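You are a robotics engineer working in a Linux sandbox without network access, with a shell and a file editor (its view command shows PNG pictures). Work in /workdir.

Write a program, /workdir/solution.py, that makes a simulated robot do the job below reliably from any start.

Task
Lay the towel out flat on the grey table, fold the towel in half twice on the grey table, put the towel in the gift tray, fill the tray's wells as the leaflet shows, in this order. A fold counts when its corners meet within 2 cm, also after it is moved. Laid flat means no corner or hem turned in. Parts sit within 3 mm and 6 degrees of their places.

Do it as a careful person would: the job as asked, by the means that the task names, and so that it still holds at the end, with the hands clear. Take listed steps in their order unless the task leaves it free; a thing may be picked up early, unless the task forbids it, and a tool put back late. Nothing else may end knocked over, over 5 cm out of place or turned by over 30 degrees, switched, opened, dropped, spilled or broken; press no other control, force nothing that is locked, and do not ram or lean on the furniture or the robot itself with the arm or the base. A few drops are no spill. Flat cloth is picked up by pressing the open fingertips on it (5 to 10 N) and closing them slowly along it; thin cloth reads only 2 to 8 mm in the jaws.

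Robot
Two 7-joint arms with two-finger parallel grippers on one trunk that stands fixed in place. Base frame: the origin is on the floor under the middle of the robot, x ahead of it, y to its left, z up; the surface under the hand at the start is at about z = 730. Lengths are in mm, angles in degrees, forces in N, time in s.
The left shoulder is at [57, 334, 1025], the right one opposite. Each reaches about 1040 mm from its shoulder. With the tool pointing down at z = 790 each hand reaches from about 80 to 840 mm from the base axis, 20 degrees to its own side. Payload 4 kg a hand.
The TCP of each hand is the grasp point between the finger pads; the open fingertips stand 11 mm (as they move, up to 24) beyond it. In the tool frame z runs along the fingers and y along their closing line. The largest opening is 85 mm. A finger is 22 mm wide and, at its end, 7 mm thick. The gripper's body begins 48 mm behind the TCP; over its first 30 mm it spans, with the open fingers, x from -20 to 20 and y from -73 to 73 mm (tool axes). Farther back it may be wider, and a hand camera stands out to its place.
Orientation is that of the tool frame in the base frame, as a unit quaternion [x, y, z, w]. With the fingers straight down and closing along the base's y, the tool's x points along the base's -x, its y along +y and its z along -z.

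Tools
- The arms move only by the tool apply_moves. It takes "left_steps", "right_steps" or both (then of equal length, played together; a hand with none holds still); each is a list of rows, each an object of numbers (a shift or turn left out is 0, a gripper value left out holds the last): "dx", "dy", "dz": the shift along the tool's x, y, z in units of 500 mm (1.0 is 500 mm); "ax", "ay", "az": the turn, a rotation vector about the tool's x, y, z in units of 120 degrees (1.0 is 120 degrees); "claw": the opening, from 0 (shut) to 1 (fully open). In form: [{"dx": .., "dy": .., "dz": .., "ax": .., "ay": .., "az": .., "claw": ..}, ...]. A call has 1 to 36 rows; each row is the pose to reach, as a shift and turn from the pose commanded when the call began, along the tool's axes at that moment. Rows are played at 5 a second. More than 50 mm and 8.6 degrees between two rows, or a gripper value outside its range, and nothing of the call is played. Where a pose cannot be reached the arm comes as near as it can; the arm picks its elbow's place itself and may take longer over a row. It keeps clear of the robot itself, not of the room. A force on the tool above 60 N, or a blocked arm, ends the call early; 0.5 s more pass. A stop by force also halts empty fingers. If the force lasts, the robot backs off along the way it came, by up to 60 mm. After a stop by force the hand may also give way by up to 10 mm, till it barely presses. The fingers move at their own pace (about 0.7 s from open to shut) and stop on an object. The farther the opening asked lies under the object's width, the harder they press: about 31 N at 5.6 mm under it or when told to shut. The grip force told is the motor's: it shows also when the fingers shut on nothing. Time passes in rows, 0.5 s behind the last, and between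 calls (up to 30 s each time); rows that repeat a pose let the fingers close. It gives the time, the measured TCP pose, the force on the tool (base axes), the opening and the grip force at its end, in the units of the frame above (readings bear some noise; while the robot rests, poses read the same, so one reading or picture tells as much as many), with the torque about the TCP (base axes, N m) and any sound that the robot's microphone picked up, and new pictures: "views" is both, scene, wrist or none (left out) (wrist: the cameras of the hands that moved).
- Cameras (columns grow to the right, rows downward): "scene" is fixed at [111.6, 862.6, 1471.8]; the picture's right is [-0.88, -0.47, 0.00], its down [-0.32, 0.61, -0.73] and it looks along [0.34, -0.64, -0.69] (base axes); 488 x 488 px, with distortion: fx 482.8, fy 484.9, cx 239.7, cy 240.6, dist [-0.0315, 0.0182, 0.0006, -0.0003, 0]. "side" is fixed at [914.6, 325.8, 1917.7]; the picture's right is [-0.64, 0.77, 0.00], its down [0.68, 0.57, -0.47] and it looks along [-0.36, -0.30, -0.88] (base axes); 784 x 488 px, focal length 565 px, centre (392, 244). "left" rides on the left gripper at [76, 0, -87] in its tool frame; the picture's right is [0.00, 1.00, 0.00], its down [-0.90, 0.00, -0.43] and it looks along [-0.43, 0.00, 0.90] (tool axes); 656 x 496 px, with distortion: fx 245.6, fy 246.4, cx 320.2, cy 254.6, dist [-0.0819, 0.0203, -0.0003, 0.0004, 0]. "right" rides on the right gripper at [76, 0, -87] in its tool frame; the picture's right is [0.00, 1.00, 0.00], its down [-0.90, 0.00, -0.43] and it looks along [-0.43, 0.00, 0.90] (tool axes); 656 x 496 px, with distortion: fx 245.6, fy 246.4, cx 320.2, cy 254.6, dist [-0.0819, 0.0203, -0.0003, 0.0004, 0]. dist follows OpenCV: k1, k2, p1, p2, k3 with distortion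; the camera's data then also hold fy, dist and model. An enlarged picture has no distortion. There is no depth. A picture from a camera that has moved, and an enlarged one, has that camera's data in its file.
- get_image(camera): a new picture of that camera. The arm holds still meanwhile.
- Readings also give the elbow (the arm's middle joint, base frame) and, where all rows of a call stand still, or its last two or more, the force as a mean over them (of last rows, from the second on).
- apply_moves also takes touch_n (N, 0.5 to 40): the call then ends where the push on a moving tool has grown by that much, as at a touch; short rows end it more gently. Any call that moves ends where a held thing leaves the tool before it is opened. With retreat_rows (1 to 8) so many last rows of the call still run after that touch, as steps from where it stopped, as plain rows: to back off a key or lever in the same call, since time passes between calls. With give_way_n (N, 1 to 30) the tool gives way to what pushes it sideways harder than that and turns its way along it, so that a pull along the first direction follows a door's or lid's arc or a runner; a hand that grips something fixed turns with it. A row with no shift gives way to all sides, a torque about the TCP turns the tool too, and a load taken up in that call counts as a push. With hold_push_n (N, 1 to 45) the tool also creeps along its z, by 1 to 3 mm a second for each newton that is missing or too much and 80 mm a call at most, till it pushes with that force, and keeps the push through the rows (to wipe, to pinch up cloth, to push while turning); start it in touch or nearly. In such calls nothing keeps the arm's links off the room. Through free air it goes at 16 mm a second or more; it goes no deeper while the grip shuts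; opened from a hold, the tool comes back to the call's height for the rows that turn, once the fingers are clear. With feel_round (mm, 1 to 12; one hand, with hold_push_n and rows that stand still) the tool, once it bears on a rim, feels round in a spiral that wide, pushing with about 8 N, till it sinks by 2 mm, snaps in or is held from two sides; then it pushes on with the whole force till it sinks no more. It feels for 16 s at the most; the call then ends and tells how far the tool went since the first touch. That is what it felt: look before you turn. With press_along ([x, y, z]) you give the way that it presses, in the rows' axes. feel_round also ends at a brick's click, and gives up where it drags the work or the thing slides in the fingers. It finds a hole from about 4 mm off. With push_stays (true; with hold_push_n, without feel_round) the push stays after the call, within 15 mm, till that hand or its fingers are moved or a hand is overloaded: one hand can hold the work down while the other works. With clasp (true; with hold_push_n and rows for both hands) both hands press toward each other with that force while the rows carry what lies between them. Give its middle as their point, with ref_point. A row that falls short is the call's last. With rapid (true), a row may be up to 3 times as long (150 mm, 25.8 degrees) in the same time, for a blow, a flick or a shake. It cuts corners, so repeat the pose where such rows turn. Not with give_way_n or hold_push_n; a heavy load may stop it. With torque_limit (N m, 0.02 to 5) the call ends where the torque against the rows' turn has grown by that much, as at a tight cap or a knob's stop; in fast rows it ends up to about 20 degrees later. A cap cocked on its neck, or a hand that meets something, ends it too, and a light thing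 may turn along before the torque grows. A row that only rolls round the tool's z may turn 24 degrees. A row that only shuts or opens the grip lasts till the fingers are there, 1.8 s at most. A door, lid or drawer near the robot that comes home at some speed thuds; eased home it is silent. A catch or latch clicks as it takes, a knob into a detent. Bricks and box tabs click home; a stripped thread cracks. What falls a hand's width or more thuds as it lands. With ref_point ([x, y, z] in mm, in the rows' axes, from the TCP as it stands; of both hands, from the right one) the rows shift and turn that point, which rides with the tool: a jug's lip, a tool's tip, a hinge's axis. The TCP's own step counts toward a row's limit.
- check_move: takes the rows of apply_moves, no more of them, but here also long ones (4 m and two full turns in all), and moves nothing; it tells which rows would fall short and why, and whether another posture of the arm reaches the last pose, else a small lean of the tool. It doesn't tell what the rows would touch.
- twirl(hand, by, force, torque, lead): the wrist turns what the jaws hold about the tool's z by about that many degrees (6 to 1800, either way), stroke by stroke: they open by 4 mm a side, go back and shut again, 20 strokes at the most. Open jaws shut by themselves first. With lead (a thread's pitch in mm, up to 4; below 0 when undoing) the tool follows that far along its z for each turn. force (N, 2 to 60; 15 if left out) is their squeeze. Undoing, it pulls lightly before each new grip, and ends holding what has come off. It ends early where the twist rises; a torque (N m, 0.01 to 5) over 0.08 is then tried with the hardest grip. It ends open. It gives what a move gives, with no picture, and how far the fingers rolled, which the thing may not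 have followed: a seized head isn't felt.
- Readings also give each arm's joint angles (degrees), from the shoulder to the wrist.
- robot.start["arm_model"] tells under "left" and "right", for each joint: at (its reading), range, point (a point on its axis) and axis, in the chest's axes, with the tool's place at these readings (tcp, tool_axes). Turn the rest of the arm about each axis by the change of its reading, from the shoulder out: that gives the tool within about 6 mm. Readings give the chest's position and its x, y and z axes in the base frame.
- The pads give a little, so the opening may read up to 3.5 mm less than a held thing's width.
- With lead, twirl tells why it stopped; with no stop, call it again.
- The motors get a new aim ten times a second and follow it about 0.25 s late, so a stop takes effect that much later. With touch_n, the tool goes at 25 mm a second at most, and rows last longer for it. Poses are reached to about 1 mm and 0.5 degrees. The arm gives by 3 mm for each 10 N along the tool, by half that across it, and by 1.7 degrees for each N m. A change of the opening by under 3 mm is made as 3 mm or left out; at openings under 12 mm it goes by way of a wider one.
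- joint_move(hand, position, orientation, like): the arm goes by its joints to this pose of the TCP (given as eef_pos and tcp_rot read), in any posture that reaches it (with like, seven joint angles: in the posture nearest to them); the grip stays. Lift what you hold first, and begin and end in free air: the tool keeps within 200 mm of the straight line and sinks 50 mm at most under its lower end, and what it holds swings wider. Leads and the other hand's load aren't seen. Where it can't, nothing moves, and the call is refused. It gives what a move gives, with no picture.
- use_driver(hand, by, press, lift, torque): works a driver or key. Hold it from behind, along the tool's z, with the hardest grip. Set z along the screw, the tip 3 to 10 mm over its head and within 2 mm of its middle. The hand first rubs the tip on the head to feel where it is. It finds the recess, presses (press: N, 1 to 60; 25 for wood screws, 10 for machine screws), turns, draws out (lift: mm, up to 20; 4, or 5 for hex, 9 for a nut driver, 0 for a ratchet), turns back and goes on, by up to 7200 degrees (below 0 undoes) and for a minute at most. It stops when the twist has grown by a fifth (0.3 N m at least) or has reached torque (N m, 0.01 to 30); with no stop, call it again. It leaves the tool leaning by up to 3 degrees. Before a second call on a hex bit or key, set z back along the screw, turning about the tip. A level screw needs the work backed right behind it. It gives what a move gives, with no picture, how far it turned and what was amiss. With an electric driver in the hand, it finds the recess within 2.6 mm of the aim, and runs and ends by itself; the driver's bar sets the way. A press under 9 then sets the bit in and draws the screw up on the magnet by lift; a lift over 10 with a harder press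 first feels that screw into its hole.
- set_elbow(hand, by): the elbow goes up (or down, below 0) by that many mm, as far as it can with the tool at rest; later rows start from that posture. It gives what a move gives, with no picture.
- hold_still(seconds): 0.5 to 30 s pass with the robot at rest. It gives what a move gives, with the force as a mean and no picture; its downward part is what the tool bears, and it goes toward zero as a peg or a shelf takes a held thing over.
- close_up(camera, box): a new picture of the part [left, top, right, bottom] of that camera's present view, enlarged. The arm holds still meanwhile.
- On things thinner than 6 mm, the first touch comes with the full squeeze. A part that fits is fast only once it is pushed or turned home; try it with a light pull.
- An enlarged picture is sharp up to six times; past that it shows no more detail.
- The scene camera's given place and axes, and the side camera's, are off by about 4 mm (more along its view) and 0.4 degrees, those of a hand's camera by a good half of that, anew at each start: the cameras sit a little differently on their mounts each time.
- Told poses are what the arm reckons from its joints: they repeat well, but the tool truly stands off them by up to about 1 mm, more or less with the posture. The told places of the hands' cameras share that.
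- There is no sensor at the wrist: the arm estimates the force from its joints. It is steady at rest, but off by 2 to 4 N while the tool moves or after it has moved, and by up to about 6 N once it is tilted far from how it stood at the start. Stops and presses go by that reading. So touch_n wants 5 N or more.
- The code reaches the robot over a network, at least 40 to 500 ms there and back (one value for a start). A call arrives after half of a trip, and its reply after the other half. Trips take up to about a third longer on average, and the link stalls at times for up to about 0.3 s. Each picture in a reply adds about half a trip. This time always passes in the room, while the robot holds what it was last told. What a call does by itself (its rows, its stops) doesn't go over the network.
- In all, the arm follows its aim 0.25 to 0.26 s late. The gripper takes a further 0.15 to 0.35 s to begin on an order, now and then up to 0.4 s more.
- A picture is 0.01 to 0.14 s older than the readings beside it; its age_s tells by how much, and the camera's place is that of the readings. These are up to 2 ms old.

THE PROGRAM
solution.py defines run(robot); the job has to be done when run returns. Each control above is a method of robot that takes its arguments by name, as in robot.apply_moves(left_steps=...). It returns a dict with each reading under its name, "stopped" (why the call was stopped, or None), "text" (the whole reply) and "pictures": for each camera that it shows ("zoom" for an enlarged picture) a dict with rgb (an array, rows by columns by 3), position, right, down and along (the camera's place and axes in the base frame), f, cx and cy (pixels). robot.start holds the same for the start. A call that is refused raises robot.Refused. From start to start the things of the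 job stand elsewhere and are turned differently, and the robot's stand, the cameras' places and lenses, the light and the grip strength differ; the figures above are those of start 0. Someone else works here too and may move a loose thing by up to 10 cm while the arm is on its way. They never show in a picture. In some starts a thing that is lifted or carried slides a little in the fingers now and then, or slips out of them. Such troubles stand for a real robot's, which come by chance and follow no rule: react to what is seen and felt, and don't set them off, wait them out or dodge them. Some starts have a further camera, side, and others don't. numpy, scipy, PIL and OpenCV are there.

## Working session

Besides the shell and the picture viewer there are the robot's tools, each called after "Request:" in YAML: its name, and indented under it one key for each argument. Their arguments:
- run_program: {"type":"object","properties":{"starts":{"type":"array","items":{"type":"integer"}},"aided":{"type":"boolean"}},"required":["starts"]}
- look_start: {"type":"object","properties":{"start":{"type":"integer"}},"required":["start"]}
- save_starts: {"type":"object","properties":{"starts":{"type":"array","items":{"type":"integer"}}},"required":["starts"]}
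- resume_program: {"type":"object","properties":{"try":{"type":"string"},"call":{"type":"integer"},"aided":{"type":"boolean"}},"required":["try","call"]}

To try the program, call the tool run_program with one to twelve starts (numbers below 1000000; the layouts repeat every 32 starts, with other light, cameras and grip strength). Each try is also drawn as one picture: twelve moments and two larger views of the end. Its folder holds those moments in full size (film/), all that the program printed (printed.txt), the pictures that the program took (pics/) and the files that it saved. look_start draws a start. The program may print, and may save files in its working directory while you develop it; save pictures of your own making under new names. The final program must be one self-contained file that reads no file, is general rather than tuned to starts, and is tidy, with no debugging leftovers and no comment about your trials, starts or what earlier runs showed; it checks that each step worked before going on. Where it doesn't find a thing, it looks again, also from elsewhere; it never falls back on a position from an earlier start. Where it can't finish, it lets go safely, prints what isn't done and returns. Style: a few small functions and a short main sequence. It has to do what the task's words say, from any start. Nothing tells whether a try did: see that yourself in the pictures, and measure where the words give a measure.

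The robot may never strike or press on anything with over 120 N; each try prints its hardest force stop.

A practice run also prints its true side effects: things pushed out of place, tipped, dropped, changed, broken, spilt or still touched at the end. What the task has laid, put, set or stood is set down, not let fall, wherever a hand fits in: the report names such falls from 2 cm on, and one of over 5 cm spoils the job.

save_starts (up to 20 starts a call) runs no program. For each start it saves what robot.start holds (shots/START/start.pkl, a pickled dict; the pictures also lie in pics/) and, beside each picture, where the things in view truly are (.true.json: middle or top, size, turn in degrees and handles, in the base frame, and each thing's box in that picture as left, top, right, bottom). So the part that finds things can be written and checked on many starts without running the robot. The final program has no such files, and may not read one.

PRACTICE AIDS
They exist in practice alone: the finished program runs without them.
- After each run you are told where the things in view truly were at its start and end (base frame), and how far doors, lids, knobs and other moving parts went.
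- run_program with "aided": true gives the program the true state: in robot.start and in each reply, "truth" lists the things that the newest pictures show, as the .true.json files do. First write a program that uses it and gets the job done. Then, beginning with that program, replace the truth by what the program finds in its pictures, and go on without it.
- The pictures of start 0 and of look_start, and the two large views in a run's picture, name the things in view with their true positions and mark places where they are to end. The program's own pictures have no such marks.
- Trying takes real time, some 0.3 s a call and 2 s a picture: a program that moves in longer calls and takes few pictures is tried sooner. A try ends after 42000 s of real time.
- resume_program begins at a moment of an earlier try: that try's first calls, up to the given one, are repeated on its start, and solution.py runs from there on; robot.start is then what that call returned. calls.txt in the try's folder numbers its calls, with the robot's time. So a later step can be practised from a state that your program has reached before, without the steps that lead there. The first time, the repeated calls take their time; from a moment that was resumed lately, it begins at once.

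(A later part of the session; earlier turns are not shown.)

```bash
cd /workdir; cat src/a_core.py src/c_cloth.py
```

```text
"""Lays the towel out, folds it twice, puts it in the gift tray and fills the tray's wells.

Lengths are in mm and angles in degrees, in the base frame. A pose is the array
[x, y, z, yaw, lean along x, lean along y] of a hand whose fingers point down; its
place is that of the shut fingertips.
"""
import itertools

import cv2
import numpy as np
from scipy import ndimage, optimize
from scipy.spatial.transform import Rotation

BOTH = ("left", "right")
OTHER = {"left": "right", "right": "left"}
SIDE = {"left": 1, "right": -1}
SHOULDER = {"left": np.array([57, 334, 1025]), "right": np.array([57, -334, 1025])}
REACH = (265, 722)           # from the shoulder to the wrist's middle
UPPER_ARM, FOREARM, WRIST_BEND = 420, 314, 113
TIP = 24.5                   # from the TCP to the shut fingertips
WRIST = 310 + TIP            # from the wrist's middle to the shut fingertips
CAMERA = (76, 87 + TIP)      # a hand's camera stands this far beside and behind them
FINGER = ((13, (41, 52), 100), (15, (41, 72), 62), (21, (41, 76), 45))   # half width, y span, z from the camera
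ELBOW_UP = [0, 20, 0, 80, 0, 80, 0]
TABLE = 730
X, Y = np.array([1., 0.]), np.array([0., 1.])


class Failed(Exception):
    """A step did not work out."""


# ---------------------------------------------------------------- geometry

def unit(v):
    return np.asarray(v, float) / max(np.linalg.norm(v), 1e-9)


def length(v):
    return np.linalg.norm(v, axis=-1)


def heading(angle):
    return np.array([np.cos(np.radians(angle)), np.sin(np.radians(angle))])


def bearing(v):
    return np.degrees(np.arctan2(v[1], v[0]))


def across(v):
    return np.array([-v[1], v[0]])


def turning(angle):
    return np.array([heading(angle), heading(angle + 90)]).T


def nearest(angle, to, period=360):
    """The angle, less whole periods, that is nearest to another."""
    return to + (angle - to + period / 2) % period - period / 2


def pose(xy, z, yaw=0., lean=(0., 0.)):
    return np.array([xy[0], xy[1], z, yaw, lean[0], lean[1]], float)


def shifted(p, xy=(0, 0), z=0):
    return p + pose(xy, z)


def leaning(lean):
    return Rotation.from_rotvec([lean[1], -lean[0], 0], degrees=True)


def axes(p):
    """The tool's x, y and z at a pose, as columns."""
    turn = leaning(p[4:]) * Rotation.from_euler("z", p[3], degrees=True)
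    return turn.as_matrix() @ np.diag([-1., 1., -1.])


def reaches(hand, p):
    """Whether the arm gets to a pose with its elbow up and its wrist not bent to the limit."""
    wrist = p[:3] - WRIST * axes(p)[:, 2] - SHOULDER[hand]
    out, far = length(wrist[:2]), length(wrist)
    if out < REACH[0] or far > REACH[1]:
        return False
    slope = np.arctan2(wrist[2], out) - np.arccos((FOREARM ** 2 + far ** 2 - UPPER_ARM ** 2) / (2 * FOREARM * far))
    return np.append(np.cos(slope) * unit(wrist[:2]), np.sin(slope)) @ axes(p)[:, 2] > np.cos(np.radians(WRIST_BEND))


def in_reach(hand, p, way=None):
    """The pose, leaning no more than the arm needs to get there (along a given way, or radially)."""
    way = unit(p[:2] - SHOULDER[hand][:2]) if way is None else way
    leans = (p + pose((0, 0), 0, 0, way * angle) for angle in sorted(range(-44, 45, 2), key=abs))
    return next((q for q in leans if reaches(hand, q)), p)


def easy_yaw(hand, xy):
    """The yaw in the middle of the wrist's range, with the camera facing away from the shoulder."""
    return bearing(np.subtract(xy[:2], SHOULDER[hand][:2])) + 180 * SIDE[hand]


def maximise(score, start, step):
    options = {"initial_simplex": np.vstack([start, start + step * np.eye(len(start))]), "xatol": .02, "maxfev": 400}
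    return optimize.minimize(lambda v: -score(v), start, method="Nelder-Mead", options=options).x


# ---------------------------------------------------------------- pictures

def project(cam, points):
    """Pixels of points in a picture."""
    v = np.asarray(points, float) - cam["position"]
    depth = np.maximum(v @ cam["along"], 1)
    x, y = v @ cam["right"] / depth, v @ cam["down"] / depth
    k1, k2 = cam.get("dist", (0, 0))[:2]
    r2 = x * x + y * y
    gain = 1 + k1 * r2 + k2 * r2 * r2
    return np.stack([cam["cx"] + cam["f"] * gain * x, cam["cy"] + cam.get("fy", cam["f"]) * gain * y], -1)


def shades(cam, image, xy, z):
    """Values of an image made from a picture, at places on a level plane."""
    pixel = project(cam, np.column_stack([xy, np.broadcast_to(z, len(xy))]))
    return ndimage.map_coordinates(image, pixel.T[::-1], order=1, mode="nearest")


def past_fingers(cam):
    """The pixels of a hand's picture that its open fingers leave free."""
    free = np.ones(cam["rgb"].shape[:2], np.uint8)
    tool = np.array([[0, -.9, -.43], [1, 0, 0], [0, -.43, .9]]) @ [cam["right"], cam["down"], cam["along"]]
    for side in (1, -1):
        finger = [(x * half - CAMERA[0], y * side, z) for half, ys, z in FINGER for x in (1, -1) for y in ys]
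        cv2.fillConvexPoly(free, cv2.convexHull(project(cam, cam["position"] + finger @ tool).astype(np.int32)), 0)
    return free


class Plan:
    """A picture as seen from straight above on a level plane; columns run along x, rows along y."""

    def __init__(self, cam, low, high, z, scale=1.):
        self.cam, self.low, self.z, self.scale = cam, np.asarray(low, float), z, scale
        x, y = np.meshgrid(*(np.arange(a, b, 1 / scale) for a, b in zip(low, high)))
        self.xy = np.dstack([x, y])
        pixel = project(cam, np.dstack([x, y, np.full_like(x, z)])).astype(np.float32)
        self.rgb = cv2.remap(cam["rgb"], pixel, None, cv2.INTER_LINEAR, borderMode=cv2.BORDER_REPLICATE)
        self.seen = cv2.remap(past_fingers(cam), pixel, None, cv2.INTER_NEAREST) > 0

    def places(self, pixels):
        return self.low + np.reshape(pixels, (-1, 2)) / self.scale

    def shows_whole(self, patch):
        return not (morph(np.pad(patch, 1), cv2.MORPH_DILATE, 2) & ~np.pad(self.seen, 1)).any()

    def at(self, image, xy):
        """Values of an image of this plan at places."""
        pixel = (np.asarray(xy) - self.low) * self.scale
        return ndimage.map_coordinates(image.astype(np.float32), [pixel[..., 1], pixel[..., 0]], order=1)


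def tints(rgb, grey=None):
    """Log brightness, and the log of red and blue over green, all against the table's grey."""
    r, g, b = np.moveaxis(np.log(blurred(rgb, .8) + 6), -1, 0)
    maps = np.array([g, r - g, b - g])
    if grey is None:
        grey = (abs(maps[1]) < .3) & (abs(maps[2]) < .3) & (g > np.log(50))
    return maps - np.median(maps[:, grey], axis=1)[:, None, None]


def blurred(image, sigma):
    return cv2.GaussianBlur(image.astype(np.float32), (0, 0), sigma)


def disc(radius):
    return cv2.getStructuringElement(cv2.MORPH_ELLIPSE, (2 * int(radius) + 1,) * 2)


def morph(image, operation, radius):
    if image.dtype == bool:
        return cv2.morphologyEx(image.astype(np.uint8), operation, disc(radius)) > 0
    return cv2.morphologyEx(image, operation, disc(radius))


def blobs(mask, least=1):
    """The connected patches of a mask, largest first."""
    count, labels, stats, _ = cv2.connectedComponentsWithStats(mask.astype(np.uint8))
    order = sorted(range(1, count), key=lambda i: -stats[i, cv2.CC_STAT_AREA])
    return [labels == i for i in order[:12] if stats[i, cv2.CC_STAT_AREA] >= least]


def outline(mask):
    found, _ = cv2.findContours(mask.astype(np.uint8), cv2.RETR_EXTERNAL, cv2.CHAIN_APPROX_NONE)
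    return max(found, key=cv2.contourArea)[:, 0]


# ---------------------------------------------------------------- the robot

class Hands:
    """Moves the two hands through poses and takes pictures with their cameras."""

    def __init__(self, robot):
        self.robot, self.now = robot, robot.start
        self.aim, self.lens = {}, {}
        for hand in BOTH:
            wrist_turn = SIDE[hand] * self.now[hand + "_joint angles"][6]
            self.aim[hand] = self.measured(hand, easy_yaw(hand, self.now[hand + "_eef_pos"]) - wrist_turn)

    def untwist(self):
        """Brings arms whose shoulders have wound backward into the usual posture."""
        for hand in BOTH:
            swing, bend = self.now[hand + "_joint angles"][:2]
            if bend < 0 or abs(swing) > 110:
                self.lift([hand], max(1, TABLE + 340 - self.aim[hand][2]))
                place = [400, float(np.clip(self.aim[hand][1] * SIDE[hand], 300, 650) * SIDE[hand]), TABLE + 380]
                try:
                    self.now = self.robot.joint_move(hand=hand, position=place, orientation=[1, 0, 0, 0], like=ELBOW_UP)
                except self.robot.Refused as refusal:
                    print(f"The {hand} arm keeps its posture: {refusal}")
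                self.aim[hand] = self.measured(hand, 180 * SIDE[hand])

    def measured(self, hand, near_yaw):
        turn = Rotation.from_quat(self.now[hand + "_tcp_rot"])
        z = turn.apply([0, 0, 1])
        lean = unit(z[:2]) * np.degrees(np.arccos(np.clip(-z[2], -1, 1)))
        yaw = bearing((leaning(lean).inv() * turn).apply([-1, 0, 0]))
        return np.array([*(self.now[hand + "_eef_pos"] + TIP * z), nearest(yaw, near_yaw), *lean])

    def width(self, hand):
        return self.now[hand + "_width"]

    def force(self, hand):
        return np.array(self.now[hand + "_contact_force"])

    def move(self, ways, step=45, claw=None, wait=0, **options):
        """Leads hands through their lists of poses in step; returns why they stopped early, or None."""
        ways = {hand: np.vstack([self.aim[hand], way]) for hand, way in ways.items()}
        rows = {hand: [] for hand in ways}
        for k in range(1, max(map(len, ways.values()), default=0)):
            legs = [way[k] - way[k - 1] for way in ways.values()]
            count = max(max(length(d[:3]) / step, length(d[3:]) / 8) for d in legs)
            for hand, way in ways.items():
                rows[hand] += list(np.linspace(way[k - 1], way[k], max(1, int(np.ceil(count))) + 1)[1:])
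        rows = {hand: part + part[-1:] * wait for hand, part in rows.items()}
        for first in range(0, max(map(len, rows.values()), default=0), 36):
            stopped = self.play({hand: part[first:first + 36] for hand, part in rows.items()}, claw, options)
            if stopped:
                return stopped

    def play(self, rows, claw, options):
        steps = {hand + "_steps": [self.row(hand, p, opening) for p, opening in zip(part, np.broadcast_to(claw, len(part)))]
                 for hand, part in rows.items()}
        self.now = self.robot.apply_moves(**steps, **options)
        reached = {hand: self.measured(hand, (self.aim[hand][3] + part[-1][3]) / 2) for hand, part in rows.items()}
        off = [reached[hand] - part[-1] for hand, part in rows.items()]
        short = any(length(d[:3]) > 12 or length(d[3:]) > 4 for d in off)
        astray = self.now["stopped"] or short or "hold_push_n" in options
        self.aim.update(reached if astray else {hand: part[-1] for hand, part in rows.items()})
        return self.now["stopped"] or ("fell short" if short else None)

    def row(self, hand, p, claw):
        frame = axes(self.aim[hand])
        shift = frame.T @ (p[:3] - self.aim[hand][:3] - TIP * (axes(p) - frame)[:, 2]) / 500
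        turn = Rotation.from_matrix(frame.T @ axes(p)).as_rotvec(degrees=True) / 120
        row = dict(zip(("dx", "dy", "dz", "ax", "ay", "az"), map(float, [*shift, *turn])))
        return row if claw is None else {**row, "claw": min(1., float(claw) / 85)}

    def grip(self, which, claw):
        """Opens or shuts the fingers and waits till they stand still."""
        self.move({hand: self.aim[hand] for hand in which}, claw=claw, wait=3)
        for _ in range(3):
            before = [self.width(hand) for hand in which]
            if all(abs(width - claw) < 4 for width in before):
                return
            self.move({hand: self.aim[hand] for hand in which})
            if np.allclose(before, [self.width(hand) for hand in which], atol=.5):
                return

    def lift(self, which, by, **options):
        return self.move({hand: in_reach(hand, shifted(self.aim[hand], z=by)) for hand in which}, **options)

    def out_of_way(self, hand, y):
        """The goal, if it needs one, that takes the other hand clear of a hand at this y."""
        other = OTHER[hand]
        aside = in_reach(other, pose((380, y + 420 * SIDE[other]), TABLE + 290, 180 * SIDE[other]))
        return {other: aside} if (self.aim[other][1] - y) * SIDE[other] < 380 else {}

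    def travel(self, goals, height=TABLE + 110, claw=None):
        """Up to a safe height, over to the goals and down to them; a hand with no goal stands aside."""
        if len(goals) == 1:
            (hand, goal), = goals.items()
            goals = {**goals, **self.out_of_way(hand, goal[1])}
        ways = {}
        for hand, goal in goals.items():
            start = self.aim[hand]
            ways[hand] = [in_reach(hand, shifted(start, z=max(0, height - start[2]))),
                          in_reach(hand, shifted(goal, z=max(0, height - goal[2]))), goal]
        return self.move(ways, claw=claw)

    def look(self, hand, low, high, height, z=TABLE, turn=0):
        """An enlarged picture of a rectangle from a camera this high above the table."""
        self.untwist()
        yaw = 180 * SIDE[hand] + turn
        xy = np.add(low, high) / 2 + (CAMERA[0] - .15 * height) * heading(yaw)
        self.travel({hand: in_reach(hand, pose(xy, TABLE + height - CAMERA[1], yaw))}, claw=85)
        return self.zoom(hand, low, high, z)

    def picture(self, hand):
        cam = self.robot.get_image(camera=hand)["pictures"][hand]
        self.lens[hand] = cam, self.measured(hand, 0)
        return cam

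    def zoom(self, hand, low, high, z):
        """An enlarged picture of a level rectangle."""
        if hand not in self.lens:
            self.picture(hand)
        cam, then = self.lens[hand]
        here = self.measured(hand, 0)
        corners = np.array([[x, y, z] for x in (low[0], high[0]) for y in (low[1], high[1])])
        pixels = project(cam, (corners - here[:3]) @ axes(here) @ axes(then).T + then[:3])
        size = np.array(cam["rgb"].shape[1::-1])
        half = size * min(.5, max(np.ptp(pixels, axis=0) / size) / 2)
        middle = np.clip((pixels.min(0) + pixels.max(0)) / 2, half, size - half)
        box = [int(v) for v in (*(middle - half), *(middle + half))]
        return self.robot.close_up(camera=hand, box=box)["pictures"]["zoom"]

# ---------------------------------------------------------------- seeing the towel

TOWEL = np.array([293, 410])
CORNERS = np.array([[-1, -1], [1, -1], [1, 1], [-1, 1]])


class Towel:
    """The towel's outline on a level plane."""

    def __init__(self, cam, low, high, z=TABLE + 3):
        self.plan = Plan(cam, low, high, z)
        maps = tints(self.plan.rgb)
        self.teal = morph((maps[1] < -.3) & (maps[2] > -.25) & self.plan.seen, cv2.MORPH_OPEN, 1)
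        bodies = blobs(morph(self.teal, cv2.MORPH_CLOSE, 11), 3000)
< truncated lines 340-416 >
..., site, 480, turn).corners() for turn in (-90, 90)], axis=0)


def best_tips(towel, side):
    """The two tips that likeliest end a long hem, rather on a given side, and how much of that hem shows.

    Where no hem shows, they are the tips farthest apart.
    """
    pairs = [np.array(tips) for tips in itertools.combinations(towel.tips(), 2)]
    spans = np.array([length(first - second) for first, second in pairs])
    shown = np.array([towel.hem_share(tips) for tips in pairs]) * (spans > 240)
    sides = (np.mean(pairs, axis=1) - towel.middle) @ side
    k = np.argmax(np.minimum(shown, .8) - abs(spans - 405) / 400 + sides / 3000 - (shown < .4))
    return (pairs[k], shown[k]) if shown[k] >= .4 else (pairs[spans.argmax()], 0)


# ---------------------------------------------------------------- handling the towel

def on_cloth(hand, xy, up, yaw, lean=(0, 0)):
    """The pose with both fingertips this far above the table; it leans only across their closing line."""
    p = in_reach(hand, pose(xy, TABLE + up, yaw, lean), heading(yaw))
    return shifted(p, z=6 * np.sin(np.radians(length(p[4:]))))


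def pair_of(first, second, up, bound_for=None):
    """Poses for the hands at two places, closing across the line between them; close together, they keep back to back."""
    out, y = unit(first - second), (first + (second if bound_for is None else bound_for))[1]
    if (out[1] if abs(out[1]) > .35 else out[0] * y) < 0:
        first, second, out = second, first, -out
    span, poses = length(first - second), {}
    for hand, xy, way in (("left", first, -out), ("right", second, out)):
        easy = easy_yaw(hand, xy)
        yaw = nearest(bearing(way), easy)
        if span > 240 or abs(yaw - easy) > 165:
            yaw = nearest(yaw, easy + (nearest(bearing(out), 90) - 90) / 2, 180)
        poses[hand] = on_cloth(hand, xy, up, yaw, 7 * way * (span < 170))
    return poses


def holding(hands):
    return [hand for hand in BOTH if 1 < hands.width(hand) < 15]


def closing(spot, openings, scoop):
    """Poses that keep the fingertips on the cloth as they shut; to scoop along a way, one finger rests at the spot."""
    for k, opening in enumerate(openings):
        short = np.hypot(57, 5.5) - np.sqrt(57 ** 2 - (opening / 2 - 5.5) ** 2)     # parted fingers reach less far
        tilt = min(3.5 / (opening + 7), .17) * length(scoop)
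        shift = -scoop * opening / 2 if scoop.any() else k % 2 * 1.5 * heading(spot[3])
        yield spot + pose(shift, -short - tilt * opening / 2, 0, np.degrees(tilt) * scoop)


def pinch(hands, spots, opening=48, scoop=0 * X, again=False):
    """Presses the fingertips on the cloth and shuts them slowly; returns whether all these hands hold it."""
    openings = np.linspace(opening, 0, opening // 4 + 1)
    ways = {hand: list(closing(spot, openings, scoop)) for hand, spot in spots.items()}
    if again:
        hands.lift(spots, 8)
        hands.move({hand: hands.aim[hand] for hand in spots}, claw=opening, wait=2)
    elif hands.travel({hand: shifted(way[0], z=45) for hand, way in ways.items()}, claw=opening):
        return False
    ups = (3, 0) if again else (22, 8, 3, 0)
    if hands.move({hand: [shifted(way[0], z=up) for up in ups] for hand, way in ways.items()}, step=25, wait=1):
        return False
    hands.play({hand: way[1:] for hand, way in ways.items()}, openings[1:], {})
    hands.grip(spots, 0)
    return set(spots) <= set(holding(hands))


def let_go(hands, which, opening=40):
    hands.move({hand: hands.aim[hand] for hand in which}, claw=opening)
    hands.lift([hand for hand in which if hands.aim[hand][2] < TABLE + 200], 70, step=25)


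def take_tips(hands, site, towel, tips):
    for depth, up in ((0, -1.5), (35, -3)):
        spots = pair_of(*(towel.spot(site, tip, unit(tips[0] - tips[1]), depth) for tip in tips), up)
        if length(spots["left"][:2] - spots["right"][:2]) < 120 or not all(map(reaches, BOTH, spots.values())):
            return False
        if pinch(hands, spots):
            return True
        let_go(hands, BOTH)
    return False


def gap_of(hands):
    return hands.aim["left"][:2] - hands.aim["right"][:2]


def lead(hands, path, step=25, rigid=False):
    """Leads both hands along (middle, height, gap from the right hand to the left one, lean).

    Led rigidly, they keep their leans along the gap.
    """
    ways, before = {hand: [] for hand in BOTH}, unit(gap_of(hands))
    for (middle, up, gap, lean), hand in itertools.product(path, BOTH):
        yaw = hands.aim[hand][3] + nearest(bearing(gap) - bearing(before), 0)
        own = hands.aim[hand][4:] @ before if rigid else -7 * SIDE[hand] * (length(gap) < 170)
        p = pose(middle + SIDE[hand] * gap / 2, TABLE + up, yaw, lean + own * unit(gap))
        ways[hand].append(in_reach(hand, in_reach(hand, p, across(unit(gap)))))
    return hands.move(ways, step=step)


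def hang_up(hands, site):
    """Lifts the towel clear of the table, with the hands side by side."""
    gap, middle = gap_of(hands), (hands.aim["left"][:2] + hands.aim["right"][:2]) / 2
    turn = nearest(90 - bearing(gap), 0)
    return lead(hands, [(middle + t * (site.middle - middle), 100 + 250 * t, turning(t * turn) @ gap, 0 * X)
                        for t in (0, .33, .67, 1)], 35)


def stretch(hands, most):
    """Parts the hands step by step till the cloth begins to pull."""
    pulls = []
    while length(gap_of(hands)) < most and len(holding(hands)) == 2:
        if hands.move({hand: shifted(hands.aim[hand], 6 * SIDE[hand] * Y) for hand in BOTH}, wait=1):
            return
        pulls.append((hands.force("right") - hands.force("left"))[1] / 2)
        D.pulls.append('%d:%.1f'%(length(gap_of(hands)),pulls[-1]))
        if pulls[-1] > np.median(pulls) + 2.5:
            return


def lay_down(hands, site, to_edge):
    """Draws the hanging towel out on the table; the hem that hangs over the near edge cannot stay turned in."""
    gap = gap_of(hands)
    y = max(site.middle[1], min(site.right + 50 + gap[1] / 2, 345))
    if to_edge:
        path = ((340, 315, 0, 0), (340, 305, 0, 0), (340, 304, 0, 0), (330, 295, 0, 0), (240, 255, 0, 0), (150, 175, 0, 0),
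                (15, 25, 0, -12), (-10, 14, 0, -15))
    else:
        path = ((-25, 320, 0, 0), (-25, 240, 0, 0), (-25, 235, 0, 0), (70, 215, 0, 0), (283, 15, 0, 0), (303, 3, 40, 0))
    return lead(hands, [(np.array([site.near + x, y]), up, gap - slack * Y, lean * X) for x, up, slack, lean in path], 30)


def trail(hands, site, hand):
    """Lets the towel hang from one hand and lays it down, so that the corner that hung lowest comes to lie bare."""
    way, yaw = -SIDE[hand] * Y, nearest(90, easy_yaw(hand, site.middle), 180)
    path = [in_reach(hand, pose(site.middle + on * way, TABLE + up, yaw))
            for on, up in ((-230, 490), (-215, 420), (-140, 330), (150, 20), (170, 3))]
    let_go(hands, [OTHER[hand]])
    hands.travel({hand: hands.aim[hand], **hands.out_of_way(hand, path[-1][1])})
    hands.move({hand: path}, step=30)


def set_down(hands, site):
    """Lets go of the towel, lowering it onto the free table first if it hangs."""
    held = holding(hands)
    if any(hands.aim[hand][1] < site.right + 20 for hand in held):
        hands.lift(held, 80, step=20)
        by = site.right + 60 - min(hands.aim[hand][1] for hand in held)
        hands.move({hand: in_reach(hand, pose(hands.aim[hand][:2] + by * Y, *hands.aim[hand][2:4])) for hand in held}, step=20)
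    if any(hands.aim[hand][2] > TABLE + 20 for hand in held):
        hands.move({hand: in_reach(hand, pose(np.maximum(hands.aim[hand][:2], (site.near + 60, site.right + 40)),
                                              TABLE + 12, hands.aim[hand][3])) for hand in held}, step=20)
    let_go(hands, BOTH)


def shake_out(hands, site, towel):
    """Takes as few layers as it can at the near left tip and lets the others fall open."""
    tip = max(towel.tips(), key=lambda tip: tip[1] - 2 * tip[0])
    xy = towel.spot(site, tip, Y, 0)
    hand = "left" if xy[1] > -200 else "right"
    for up in (6, 3.5, 1, -2):
        if pinch(hands, {hand: on_cloth(hand, xy, up, nearest(90, easy_yaw(hand, xy), 180))}):
            trail(hands, site, hand)
            break
    set_down(hands, site)


def spread(hands, site, towel, tips, whole_hem):
    """Lifts the towel by two tips, draws them apart and lays it down."""
    if not take_tips(hands, site, towel, tips):
        return shake_out(hands, site, see_towel(hands, site))
    to_edge = whole_hem and (towel.middle - tips[0]) @ across(gap_of(hands)) < 0
    if not hang_up(hands, site):
        stretch(hands, length(gap_of(hands)) + 5 if whole_hem else 445)
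    if len(holding(hands)) == 2 and not lay_down(hands, site, to_edge):
        return let_go(hands, BOTH)
    if holding(hands):
        trail(hands, site, min(holding(hands), key=hands.width))
    set_down(hands, site)


def draw_in(hands, site, towel):
    """Slides a towel that hangs over the near edge onto the table, pressing on its far corners."""
    inner = towel.plan.xy[morph(towel.mask, cv2.MORPH_ERODE, 24)]
    spots = np.array([inner[np.argmax(inner @ (1, side))] for side in (.8, -.8)])
    if length(spots[0] - spots[1]) < 150:
        spots = towel.middle + np.array([75 * Y, -75 * Y])
    goals = spots + np.outer(np.clip(site.far - 42 - spots[:, 0], 5, 140), X)
    path = [pair_of(*xy, up) for xy, up in ((spots, 30), (spots, 15), (spots, 5), (spots, -2), (goals, -2), (goals, 15))]
    hands.travel(path[0], TABLE + 60, claw=30)
    hands.move({hand: [step[hand] for step in path[1:]] for hand in BOTH}, step=15)


def on_table(hands, site):
    """A view of the towel, after drawing in what hangs over the near edge."""
    towel = see_towel(hands, site)
    for _ in range(2):
        if towel.ring[:, 0].min() < site.near + 8 and towel.ring[:, 0].max() < site.far - 25:
            draw_in(hands, site, towel)
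            towel = see_towel(hands, site)
    return towel


def lay_flat(hands, site):
    """Spreads the towel pass by pass, and shakes it out where that leads nowhere."""
    blind = nearly = 0
    for _ in range(40):
        towel = on_table(hands, site)
        if towel.is_oblong(TOWEL, 9, 20):
            return
        tips, shown = best_tips(towel, X if nearly == 2 else -X)
        blind, nearly = 0 if shown else blind + 1, nearly + (towel.share > .85)
        if blind > 2 or nearly > 4:
            shake_out(hands, site, towel)
            blind = nearly = 0
        else:
            spread(hands, site, towel, tips, shown > .7 and towel.share > .6 and length(tips[0] - tips[1]) > 350)
    raise Failed("the towel would not lie flat")


def fold(hands, spots, way, goal, drop, run_up):
    """Lifts the towel, pinched on its middle line, and draws the hanging halves out along a way, the crease to a goal."""
    gap, middle = 1.01 * gap_of(hands), (spots["left"][:2] + spots["right"][:2]) / 2
    square = length(gap) * (Y if way[0] else X * np.sign(gap[0]))
    turn = nearest(bearing(square) - bearing(gap), 0)
    path = [(middle, drop / 2 + 18, gap)] + [(middle, drop + 22, turning(t * turn) @ gap) for t in (0, .33, .67, 1)]
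    path += [(goal - way * back, up, square) for back, up in (
        (run_up, drop + 15), (run_up, drop + 14), (run_up, drop + 13), (run_up - 20, drop - 10),
        (run_up - 100, drop - 55), (20, 25), (0, 9))]
    if lead(hands, [(*step, 0 * X) for step in path], rigid=True) or len(holding(hands)) < 2:
        return False
    shares = np.array([.25, .5, .75, 1, 1, 1])
    hands.play({hand: [shifted(hands.aim[hand], 18 * t * way) for t in shares] for hand in BOTH}, 4 + 32 * shares, {})
    hands.lift(BOTH, 70, step=20)
    return True


def middle_line(corners):
    """Two places just inside the near and the far hem, halfway along them."""
    ends = (corners[[0, 1]] + corners[[3, 2]]) / 2
    return ends + np.outer((15, -14), unit(ends[1] - ends[0]))


def fold_twice(hands, site):
    """Folds the flat towel across its length, then across its width; returns whether both folds came out even."""
    spots = pair_of(*middle_line(exact_corners(hands, site)), -.5)
    if not (pinch(hands, spots) and fold(hands, spots, X, np.array([site.far - 65, site.right + 190]), 205, 270)
            and see_towel(hands, site).is_oblong(TOWEL[::-1] / (2, 1), 9, 14)):
        return False
    spots = pair_of(*middle_line(exact_corners(hands, site)), -1.5)
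    return (pinch(hands, spots) and pinch(hands, spots, 44, again=True)
            and fold(hands, spots, -Y, np.array([site.near + 150, site.right + 95]), 125, 215)
            and see_towel(hands, site).is_oblong(TOWEL[::-1] / 2, 9, 15))


def to_tray(hands, site):
    """Scoops up the folded towel's last crease, lifts it over the rim and draws it out in the tray."""
    site.measure_tray(hands, 0)
    near, far = see_towel(hands, site).corners()[:2]
    along, goal = unit(far - near), site.in_tray(BED + (-15, -10))
    inward = across(along)
    spots = pair_of(near + 16 * along + 56 * inward, far - 14 * along + 56 * inward, .5, goal)
    if pinch(hands, spots, 68, inward):
        middle, gap = (spots["left"][:2] + spots["right"][:2]) / 2, gap_of(hands)
        gap = length(gap) * np.sign(gap[0]) * heading(site.tray[2])
        lifting = [(middle + back * Y, up, gap, 0 * X) for back, up in ((20, 80), (50, 140))]
        landing = [(goal + back * Y, up, gap, 0 * X) for back, up in ((130, 140), (115, 105), (60, 60), (15, 30), (0, 19))]
        if not (lead(hands, lifting, rigid=True) or lead(hands, landing, 15, rigid=True)):
            hands.move({hand: hands.aim[hand] for hand in BOTH}, claw=70, wait=2)
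            hands.lift(BOTH, 90, step=20)
    set_down(hands, site)
    return lies_in_tray(hands, site)


def towel_at_tray(hands, site):
    middle = site.in_tray(BED)
    return Towel(hands.look("right", middle - 180, middle + 180, 330), middle - 180, middle + 180, TRAY_FLOOR + 8)


def lies_in_tray(hands, site):
    towel = towel_at_tray(hands, site)
    if towel.mask is None:
        return False
    body = site.from_tray(towel.plan.xy[towel.body]) - BED
    sides = np.sort(cv2.minAreaRect(body.astype(np.float32))[1])
    D.sides = sides, abs(body).max(0)
    return (abs(body).max(0) < (142, 120)).all() and (sides > (130, 168)).all() and (sides < (172, 228)).all()


def out_of_tray(hands, site):
    """Lifts a towel that lies badly in the tray, or on its rim, back onto the table."""
    towel = towel_at_tray(hands, site)
    if towel.mask is not None:
        places = towel.plan.xy[morph(towel.body, cv2.MORPH_ERODE, 8)]
        places = places[(abs(site.from_tray(places) - BED) < (95, 85)).all(-1)]
        if len(places):
            xy = places[places[:, 1].argmax()]
            if any(pinch(hands, {"right": on_cloth("right", xy, up, -90)}) for up in (10, 6)):
                hands.lift(["right"], 300, step=25)
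                trail(hands, site, "right")
            set_down(hands, site)
            site.measure_tray(hands, 0)
```

```bash
cd /workdir; sed -n 1,100p src/c_cloth.py; cat src/b_site.py src/f_main.py
```

```text
# ---------------------------------------------------------------- seeing the towel

TOWEL = np.array([293, 410])
CORNERS = np.array([[-1, -1], [1, -1], [1, 1], [-1, 1]])


class Towel:
    """The towel's outline on a level plane."""

    def __init__(self, cam, low, high, z=TABLE + 3):
        self.plan = Plan(cam, low, high, z)
        maps = tints(self.plan.rgb)
        self.teal = morph((maps[1] < -.3) & (maps[2] > -.25) & self.plan.seen, cv2.MORPH_OPEN, 1)
        bodies = blobs(morph(self.teal, cv2.MORPH_CLOSE, 11), 3000)
        self.mask = None
        if bodies:
            self.trace(bodies[0], maps)

    def trace(self, body, maps):
        """Adds the pale stripes and hems to the teal body."""
        around = morph(body, cv2.MORPH_DILATE, 30)
        table = ~morph(body, cv2.MORPH_DILATE, 12) & (abs(maps[1:]) < .2).all(0)
        _, red, blue = (image - blurred(image * table, 20) / (blurred(table, 20) + 1e-6) for image in maps)
        narrow = morph(maps[0], cv2.MORPH_TOPHAT, 12)
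        stripes = (narrow > .13) & (maps[0] > .12) | (narrow - blue > .17) & (blue < -.05) & (narrow > .03)
        mask = around & ((red < -.17) & (blue > -.25) | stripes & (blue > -.35) & (red < .15))
        mask = morph(morph(mask, cv2.MORPH_CLOSE, 3), cv2.MORPH_OPEN, 2) | morph(body, cv2.MORPH_ERODE, 4)
        self.body, self.mask = body, ndimage.binary_fill_holes(blobs(mask)[0])
        self.ring = self.plan.places(outline(self.mask))
        self.middle = self.plan.xy[self.mask].mean(0)
        self.share = self.mask.sum() / TOWEL.prod()
        dy, dx = np.gradient(blurred(self.teal, 1.5))
        ways = (dx + 1j * dy) ** 2 * morph(self.mask, cv2.MORPH_ERODE, 5)
        self.grain = [blurred(part, 7) for part in (ways.real, ways.imag, abs(ways))]

    def spot(self, site, tip, along, depth):
        """Where to pinch close to a tip so that both fingers, closing across a way, bear on cloth."""
        grid = np.dstack(np.meshgrid(np.arange(-34, 35), np.arange(-34, 35)))
        patch = (abs(grid @ along) < 13) & (abs(grid @ across(along)) < 31)
        cover = cv2.filter2D(self.mask.astype(np.float32), -1, patch / patch.sum())
        x, y = np.moveaxis(self.plan.xy, -1, 0)
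        free = self.mask & (x > site.near + 15) & (x < site.far) & (y > site.right + 28 + 22 * abs(along[0]))
        merit = cover - .008 * abs(length(self.plan.xy - tip) - depth) + 9 * free
        return self.plan.xy.reshape(-1, 2)[merit.argmax()]

    def tips(self):
        return cv2.approxPolyDP(cv2.convexHull(self.ring.astype(np.float32)), 5, True)[:, 0].astype(float)

    def hem_share(self, tips):
        """How much of the line between two tips the stripes meet squarely, as they do a long hem that lies on top."""
        along = unit(tips[1] - tips[0])
        band = np.linspace(*tips, 40)[:, None] + np.outer(np.arange(-24, 25, 6), across(along))
        real, imag, total = (self.plan.at(image, band) for image in self.grain)
        return (((real - 1j * imag) * (along @ (1, 1j)) ** 2).real > .75 * total + .001).any(1).mean()

    def corners(self):
        """Where the sides of a four-sided outline meet, from the near right corner on by the far right one."""
        frame = turning(nearest(cv2.minAreaRect(self.ring.astype(np.float32))[2], 0, 90))
        corners = []
        for signs in CORNERS:
            local = self.ring @ frame * signs
            away, lines = local.max(0) - local, []
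            for k in (0, 1):
                side = (away[:, k] > np.maximum(away[:, 1 - k], 15)) & (away[:, k] < 100) & (away[:, 1 - k] < 70)
                lines.append(cv2.fitLine(self.ring[side].astype(np.float32), cv2.DIST_L1, 0, .01, .01).reshape(2, 2)
                             if side.sum() > 10 else np.array([frame[:, k], self.middle]))
            normals = np.array([across(way) for way, _ in lines])
            corners.append(np.linalg.lstsq(normals, [n @ line[1] for n, line in zip(normals, lines)], rcond=None)[0])
        return np.array(corners)

    def is_oblong(self, size, under, over):
        """Whether the outline has four sharp corners and sides of about these lengths."""
        corners = self.corners()
        excess = length(corners - np.roll(corners, -1, 0)) - np.tile(size, 2)
        blunt = max(length(self.ring - corner).min() for corner in corners)
        return -under < excess.min() and excess.max() < over and blunt < 12


def see_towel(hands, site, height=430, turn=0):
    """The towel on the table, looked for farther afield if it is not where it is worked on."""
    for wider, aside in ((0, 0), (90, 0), (90, 220)):
        low, high = (site.near - 20, site.right - 30 + aside), (site.far + 30 + wider, site.right + 550 + aside)
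        towel = Towel(hands.look("left" if low[1] > -275 else "right", low, high, height, turn=turn), low, high)
        if towel.mask is not None:
            return towel
    raise Failed("the towel was not found on the table")


def exact_corners(hands, site):
    """The towel's corners as seen with the hand turned both ways, which evens out how its camera is mounted."""
    return np.mean([see_towel(hands, site, 480, turn).corners() for turn in (-90, 90)], axis=0)


def best_tips(towel, side):
    """The two tips that likeliest end a long hem, rather on a given side, and how much of that hem shows.

    Where no hem shows, they are the tips farthest apart.
    """
    pairs = [np.array(tips) for tips in itertools.combinations(towel.tips(), 2)]
    spans = np.array([length(first - second) for first, second in pairs])
# ---------------------------------------------------------------- the table and the tray

TRAY = np.array([282, 286])
RIM, TRAY_FLOOR, WELL_FLOOR = TABLE + 30, TABLE + 5, TABLE + 10
SPOOLS = ("teal", "yellow", "cream")
SIZE = {"cedar": (28, 28, 44), "soap": (54, 26, 45), **dict.fromkeys(("spool", *SPOOLS), (30, 30, 46))}
NAMES = (*SPOOLS, "cedar", "cedar", "soap")                          # the leaflet's order of filling
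WELLS = tuple(zip(NAMES, (-112.5, -71.5, -30.5, 9.5, 48.5, 100.5)))  # their wells, along the row
WELL_ROW = -114              # the row, from the tray's middle
BED = np.array([0, 26])      # middle of the towel's compartment, from the tray's middle


class Site:
    """Where the tray and the free part of the table beside it are."""

    def __init__(self, hands):
        hands.untwist()
        self.find_tray(hands, (480, -300), (560, -80), (480, -520))
        self.far = self.tray[0] + TRAY[0] / 2 + 12
        hands.travel({"left": in_reach("left", pose((self.tray[0], self.right + 450), TABLE + 375, 180))})
        plan = Plan(hands.picture("left"), (self.far - 430, self.right + 30), (self.far, self.right + 850), TABLE, .5)
        self.near = first_edge(plan, 0, -1, self.far - 300, slice(0, 250))
        self.left = first_edge(plan, 1, 1, self.right + 600, slice(70, None))
        self.middle = np.array([(self.near + self.far) / 2, min(self.right + 245, 340)])

    def find_tray(self, hands, *places):
        for x, y in places:
            hands.travel({"right": in_reach("right", pose((x, y), TABLE + 375, -180)),
                          "left": in_reach("left", pose((440, y + 620), TABLE + 375, 180))}, TABLE + 280, claw=85)
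            match, self.tray = tray_in(hands.picture("right"), (120, -980), (900, 330))
            D.match = match
            if match > 1:
                self.right = max(self.in_tray(TRAY / 2)[1], self.in_tray(TRAY / (-2, 2))[1])
                return
        raise Failed("the gift tray was not found")

    def measure_tray(self, hands, filled):
        """Finds the tray anew and fixes its place by the wells that are still empty."""
        self.find_tray(hands, *(self.tray[:2] + (20, y) for y in (0, -120, 120)))
        row = self.in_tray((0, WELL_ROW))
        cam = hands.look("right", row - (150, 60), row + (150, 60), 300, RIM)
        self.tray, D.contrast = fit_wells(cam, self.tray, range(filled, len(WELLS)))

    def relay(self):
        """The place beside the tray where the hands pass parts to each other."""
        return np.array([self.middle[0], np.clip(80, self.right + 90, self.right + 450)])

    def from_tray(self, xy):
        return (xy - self.tray[:2]) @ turning(self.tray[2])

    def well(self, k):
        return self.in_tray((WELLS[k][1], WELL_ROW))

    def in_tray(self, xy):
        """A place given from the tray's middle along its sides."""
        return self.tray[:2] + turning(self.tray[2]) @ xy


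def well_rim(k):
    """Points on a well's rim, from the tray's middle, with their outward normals."""
    name, x = WELLS[k]
    half = np.array(SIZE[name][:2]) / 2 + .5
    if name in SPOOLS:
        normals = heading(np.arange(0, 360, 9)).T
        return (x, WELL_ROW) + half * normals, normals
    sides = [(n, t) for n in (X, Y, -X, -Y) for t in np.linspace(-.8, .8, 10)]
    return np.array([(x, WELL_ROW) + half * (n + t * across(n)) for n, t in sides]), np.array([n for n, _ in sides])


def tray_in(cam, low, high):
    """Rough middle and turn of the tray within a rectangle, with the match: a wooden square with a row of holes."""
    plan = Plan(cam, low, high, RIM, .5)
    bright, red, blue = tints(plan.rgb)
    wood, best = np.clip(red - blue, 0, .35) * plan.seen, (0, None)
    for turn in range(-24, 25, 3):
        x, y = np.meshgrid(np.arange(-170, 171, 2), np.arange(-170, 171, 2))
        x, y = np.moveaxis(np.dstack([x, y]) @ turning(turn), -1, 0)
        square = (abs(x) < TRAY[0] / 2) & (abs(y) < TRAY[1] / 2)
        strip = (abs(x) < TRAY[0] / 2 - 4) & (abs(y - WELL_ROW) < 24)
        holes = sum(length(np.dstack([(x - at) / SIZE[name][0], (y - WELL_ROW) / SIZE[name][1]])) < .55
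                    for name, at in WELLS)
        match = cv2.matchTemplate(wood, square.astype(np.float32), cv2.TM_CCOEFF_NORMED)
        pattern = (strip * (holes[strip].mean() - holes)).astype(np.float32)
        match += np.clip(cv2.matchTemplate(bright, pattern, cv2.TM_CCORR) / (pattern ** 2).sum(), 0, .3) * 2
        _, score, _, at = cv2.minMaxLoc(match)
        if score > best[0]:
            best = score, np.array([*(plan.places(at)[0] + 170), turn])
    return best


def fit_wells(cam, tray, which):
    """The tray's middle and turn that lay these empty wells' rims on a picture's edges, and how clear they are."""
    rims, normals = map(np.vstack, zip(*map(well_rim, which)))
    middle, bright = rims.mean(0), tints(cam["rgb"], np.ones(cam["rgb"].shape[:2], bool))[0]

    def contrast(v, gap):
        ring = [v[:2] + (rims - middle + side * normals) * (1 + v[3] / 100) @ turning(v[2]).T for side in (gap, -gap)]
        outer, inner = (shades(cam, bright, xy, RIM) for xy in ring)
        return np.tanh(6 * (outer - inner)).mean() - .002 * (v[2] - tray[2]) ** 2 - .002 * v[3] ** 2

    v = np.array([*(tray[:2] + turning(tray[2]) @ middle), tray[2], 0])
    v = max((v + (x, y, 0, 0) for x, y in itertools.product(range(-16, 17, 2), repeat=2)), key=lambda u: contrast(u, 2.5))
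    for gap in (2.5, 1.2, .6):
        v = maximise(lambda u: contrast(u, gap), v, gap / 2)
    turn = v[2] if len(which) > 1 else tray[2]
    return np.array([*(v[:2] - turning(turn) @ middle), turn]), contrast(v, 1.5)


def first_edge(plan, axis, way, start, band):
    """Where the table ends: the first long straight edge met when going from a start along an axis."""
    maps = tints(plan.rgb)
    steps = np.gradient(maps[:, band] if axis == 0 else maps[:, :, band], axis=2 - axis)
    strength = abs(np.median(steps, axis=1 + axis)).sum(0)
    places = plan.xy[0, :, 0] if axis == 0 else plan.xy[:, 0, 1]
    strength[(places - start) * way < 0] = 0
    peaks = (strength > .35 * strength.max()) & (strength == ndimage.maximum_filter1d(strength, 7))
    return way * min(way * places[peaks])

# ---------------------------------------------------------------- the job

def pack_towel(hands, site):
    """Lays the towel flat, folds it twice and puts it in the tray, beginning anew where a step went wrong."""
    for _ in range(5):
        lay_flat(hands, site)
        if fold_twice(hands, site):
            if to_tray(hands, site):
                return
            out_of_tray(hands, site)
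        set_down(hands, site)
        shake_out(hands, site, see_towel(hands, site))
    raise Failed("the towel would not lie flat, fold evenly and stay so in the tray")


def hands_clear(hands):
    """Lowers what a hand still holds till it touches, lets go and lifts both hands."""
    for hand in BOTH:
        if hands.now[hand + "_gripper_force"] > 5 and hands.width(hand) > 1:
            hands.move({hand: shifted(hands.aim[hand], z=TABLE + 10 - hands.aim[hand][2])}, step=5, touch_n=5)
            let_go(hands, [hand], hands.width(hand) + 25)
        hands.lift([hand], max(1, TABLE + 200 - hands.aim[hand][2]))


def run(robot):
    hands = Hands(robot)
    steps = {"making room": clear_room, "folding and packing the towel": pack_towel, "filling the wells": fill_wells}
    try:
        site = Site(hands)
        for name in list(steps):
            steps[name](hands, site)
            del steps[name]
        print("Done: the folded towel is in the gift tray and the six wells are filled.")
    except (Failed, robot.Refused) as trouble:
        print(f"Not done: {', '.join(steps)} ({trouble}).")
    hands_clear(hands)
```

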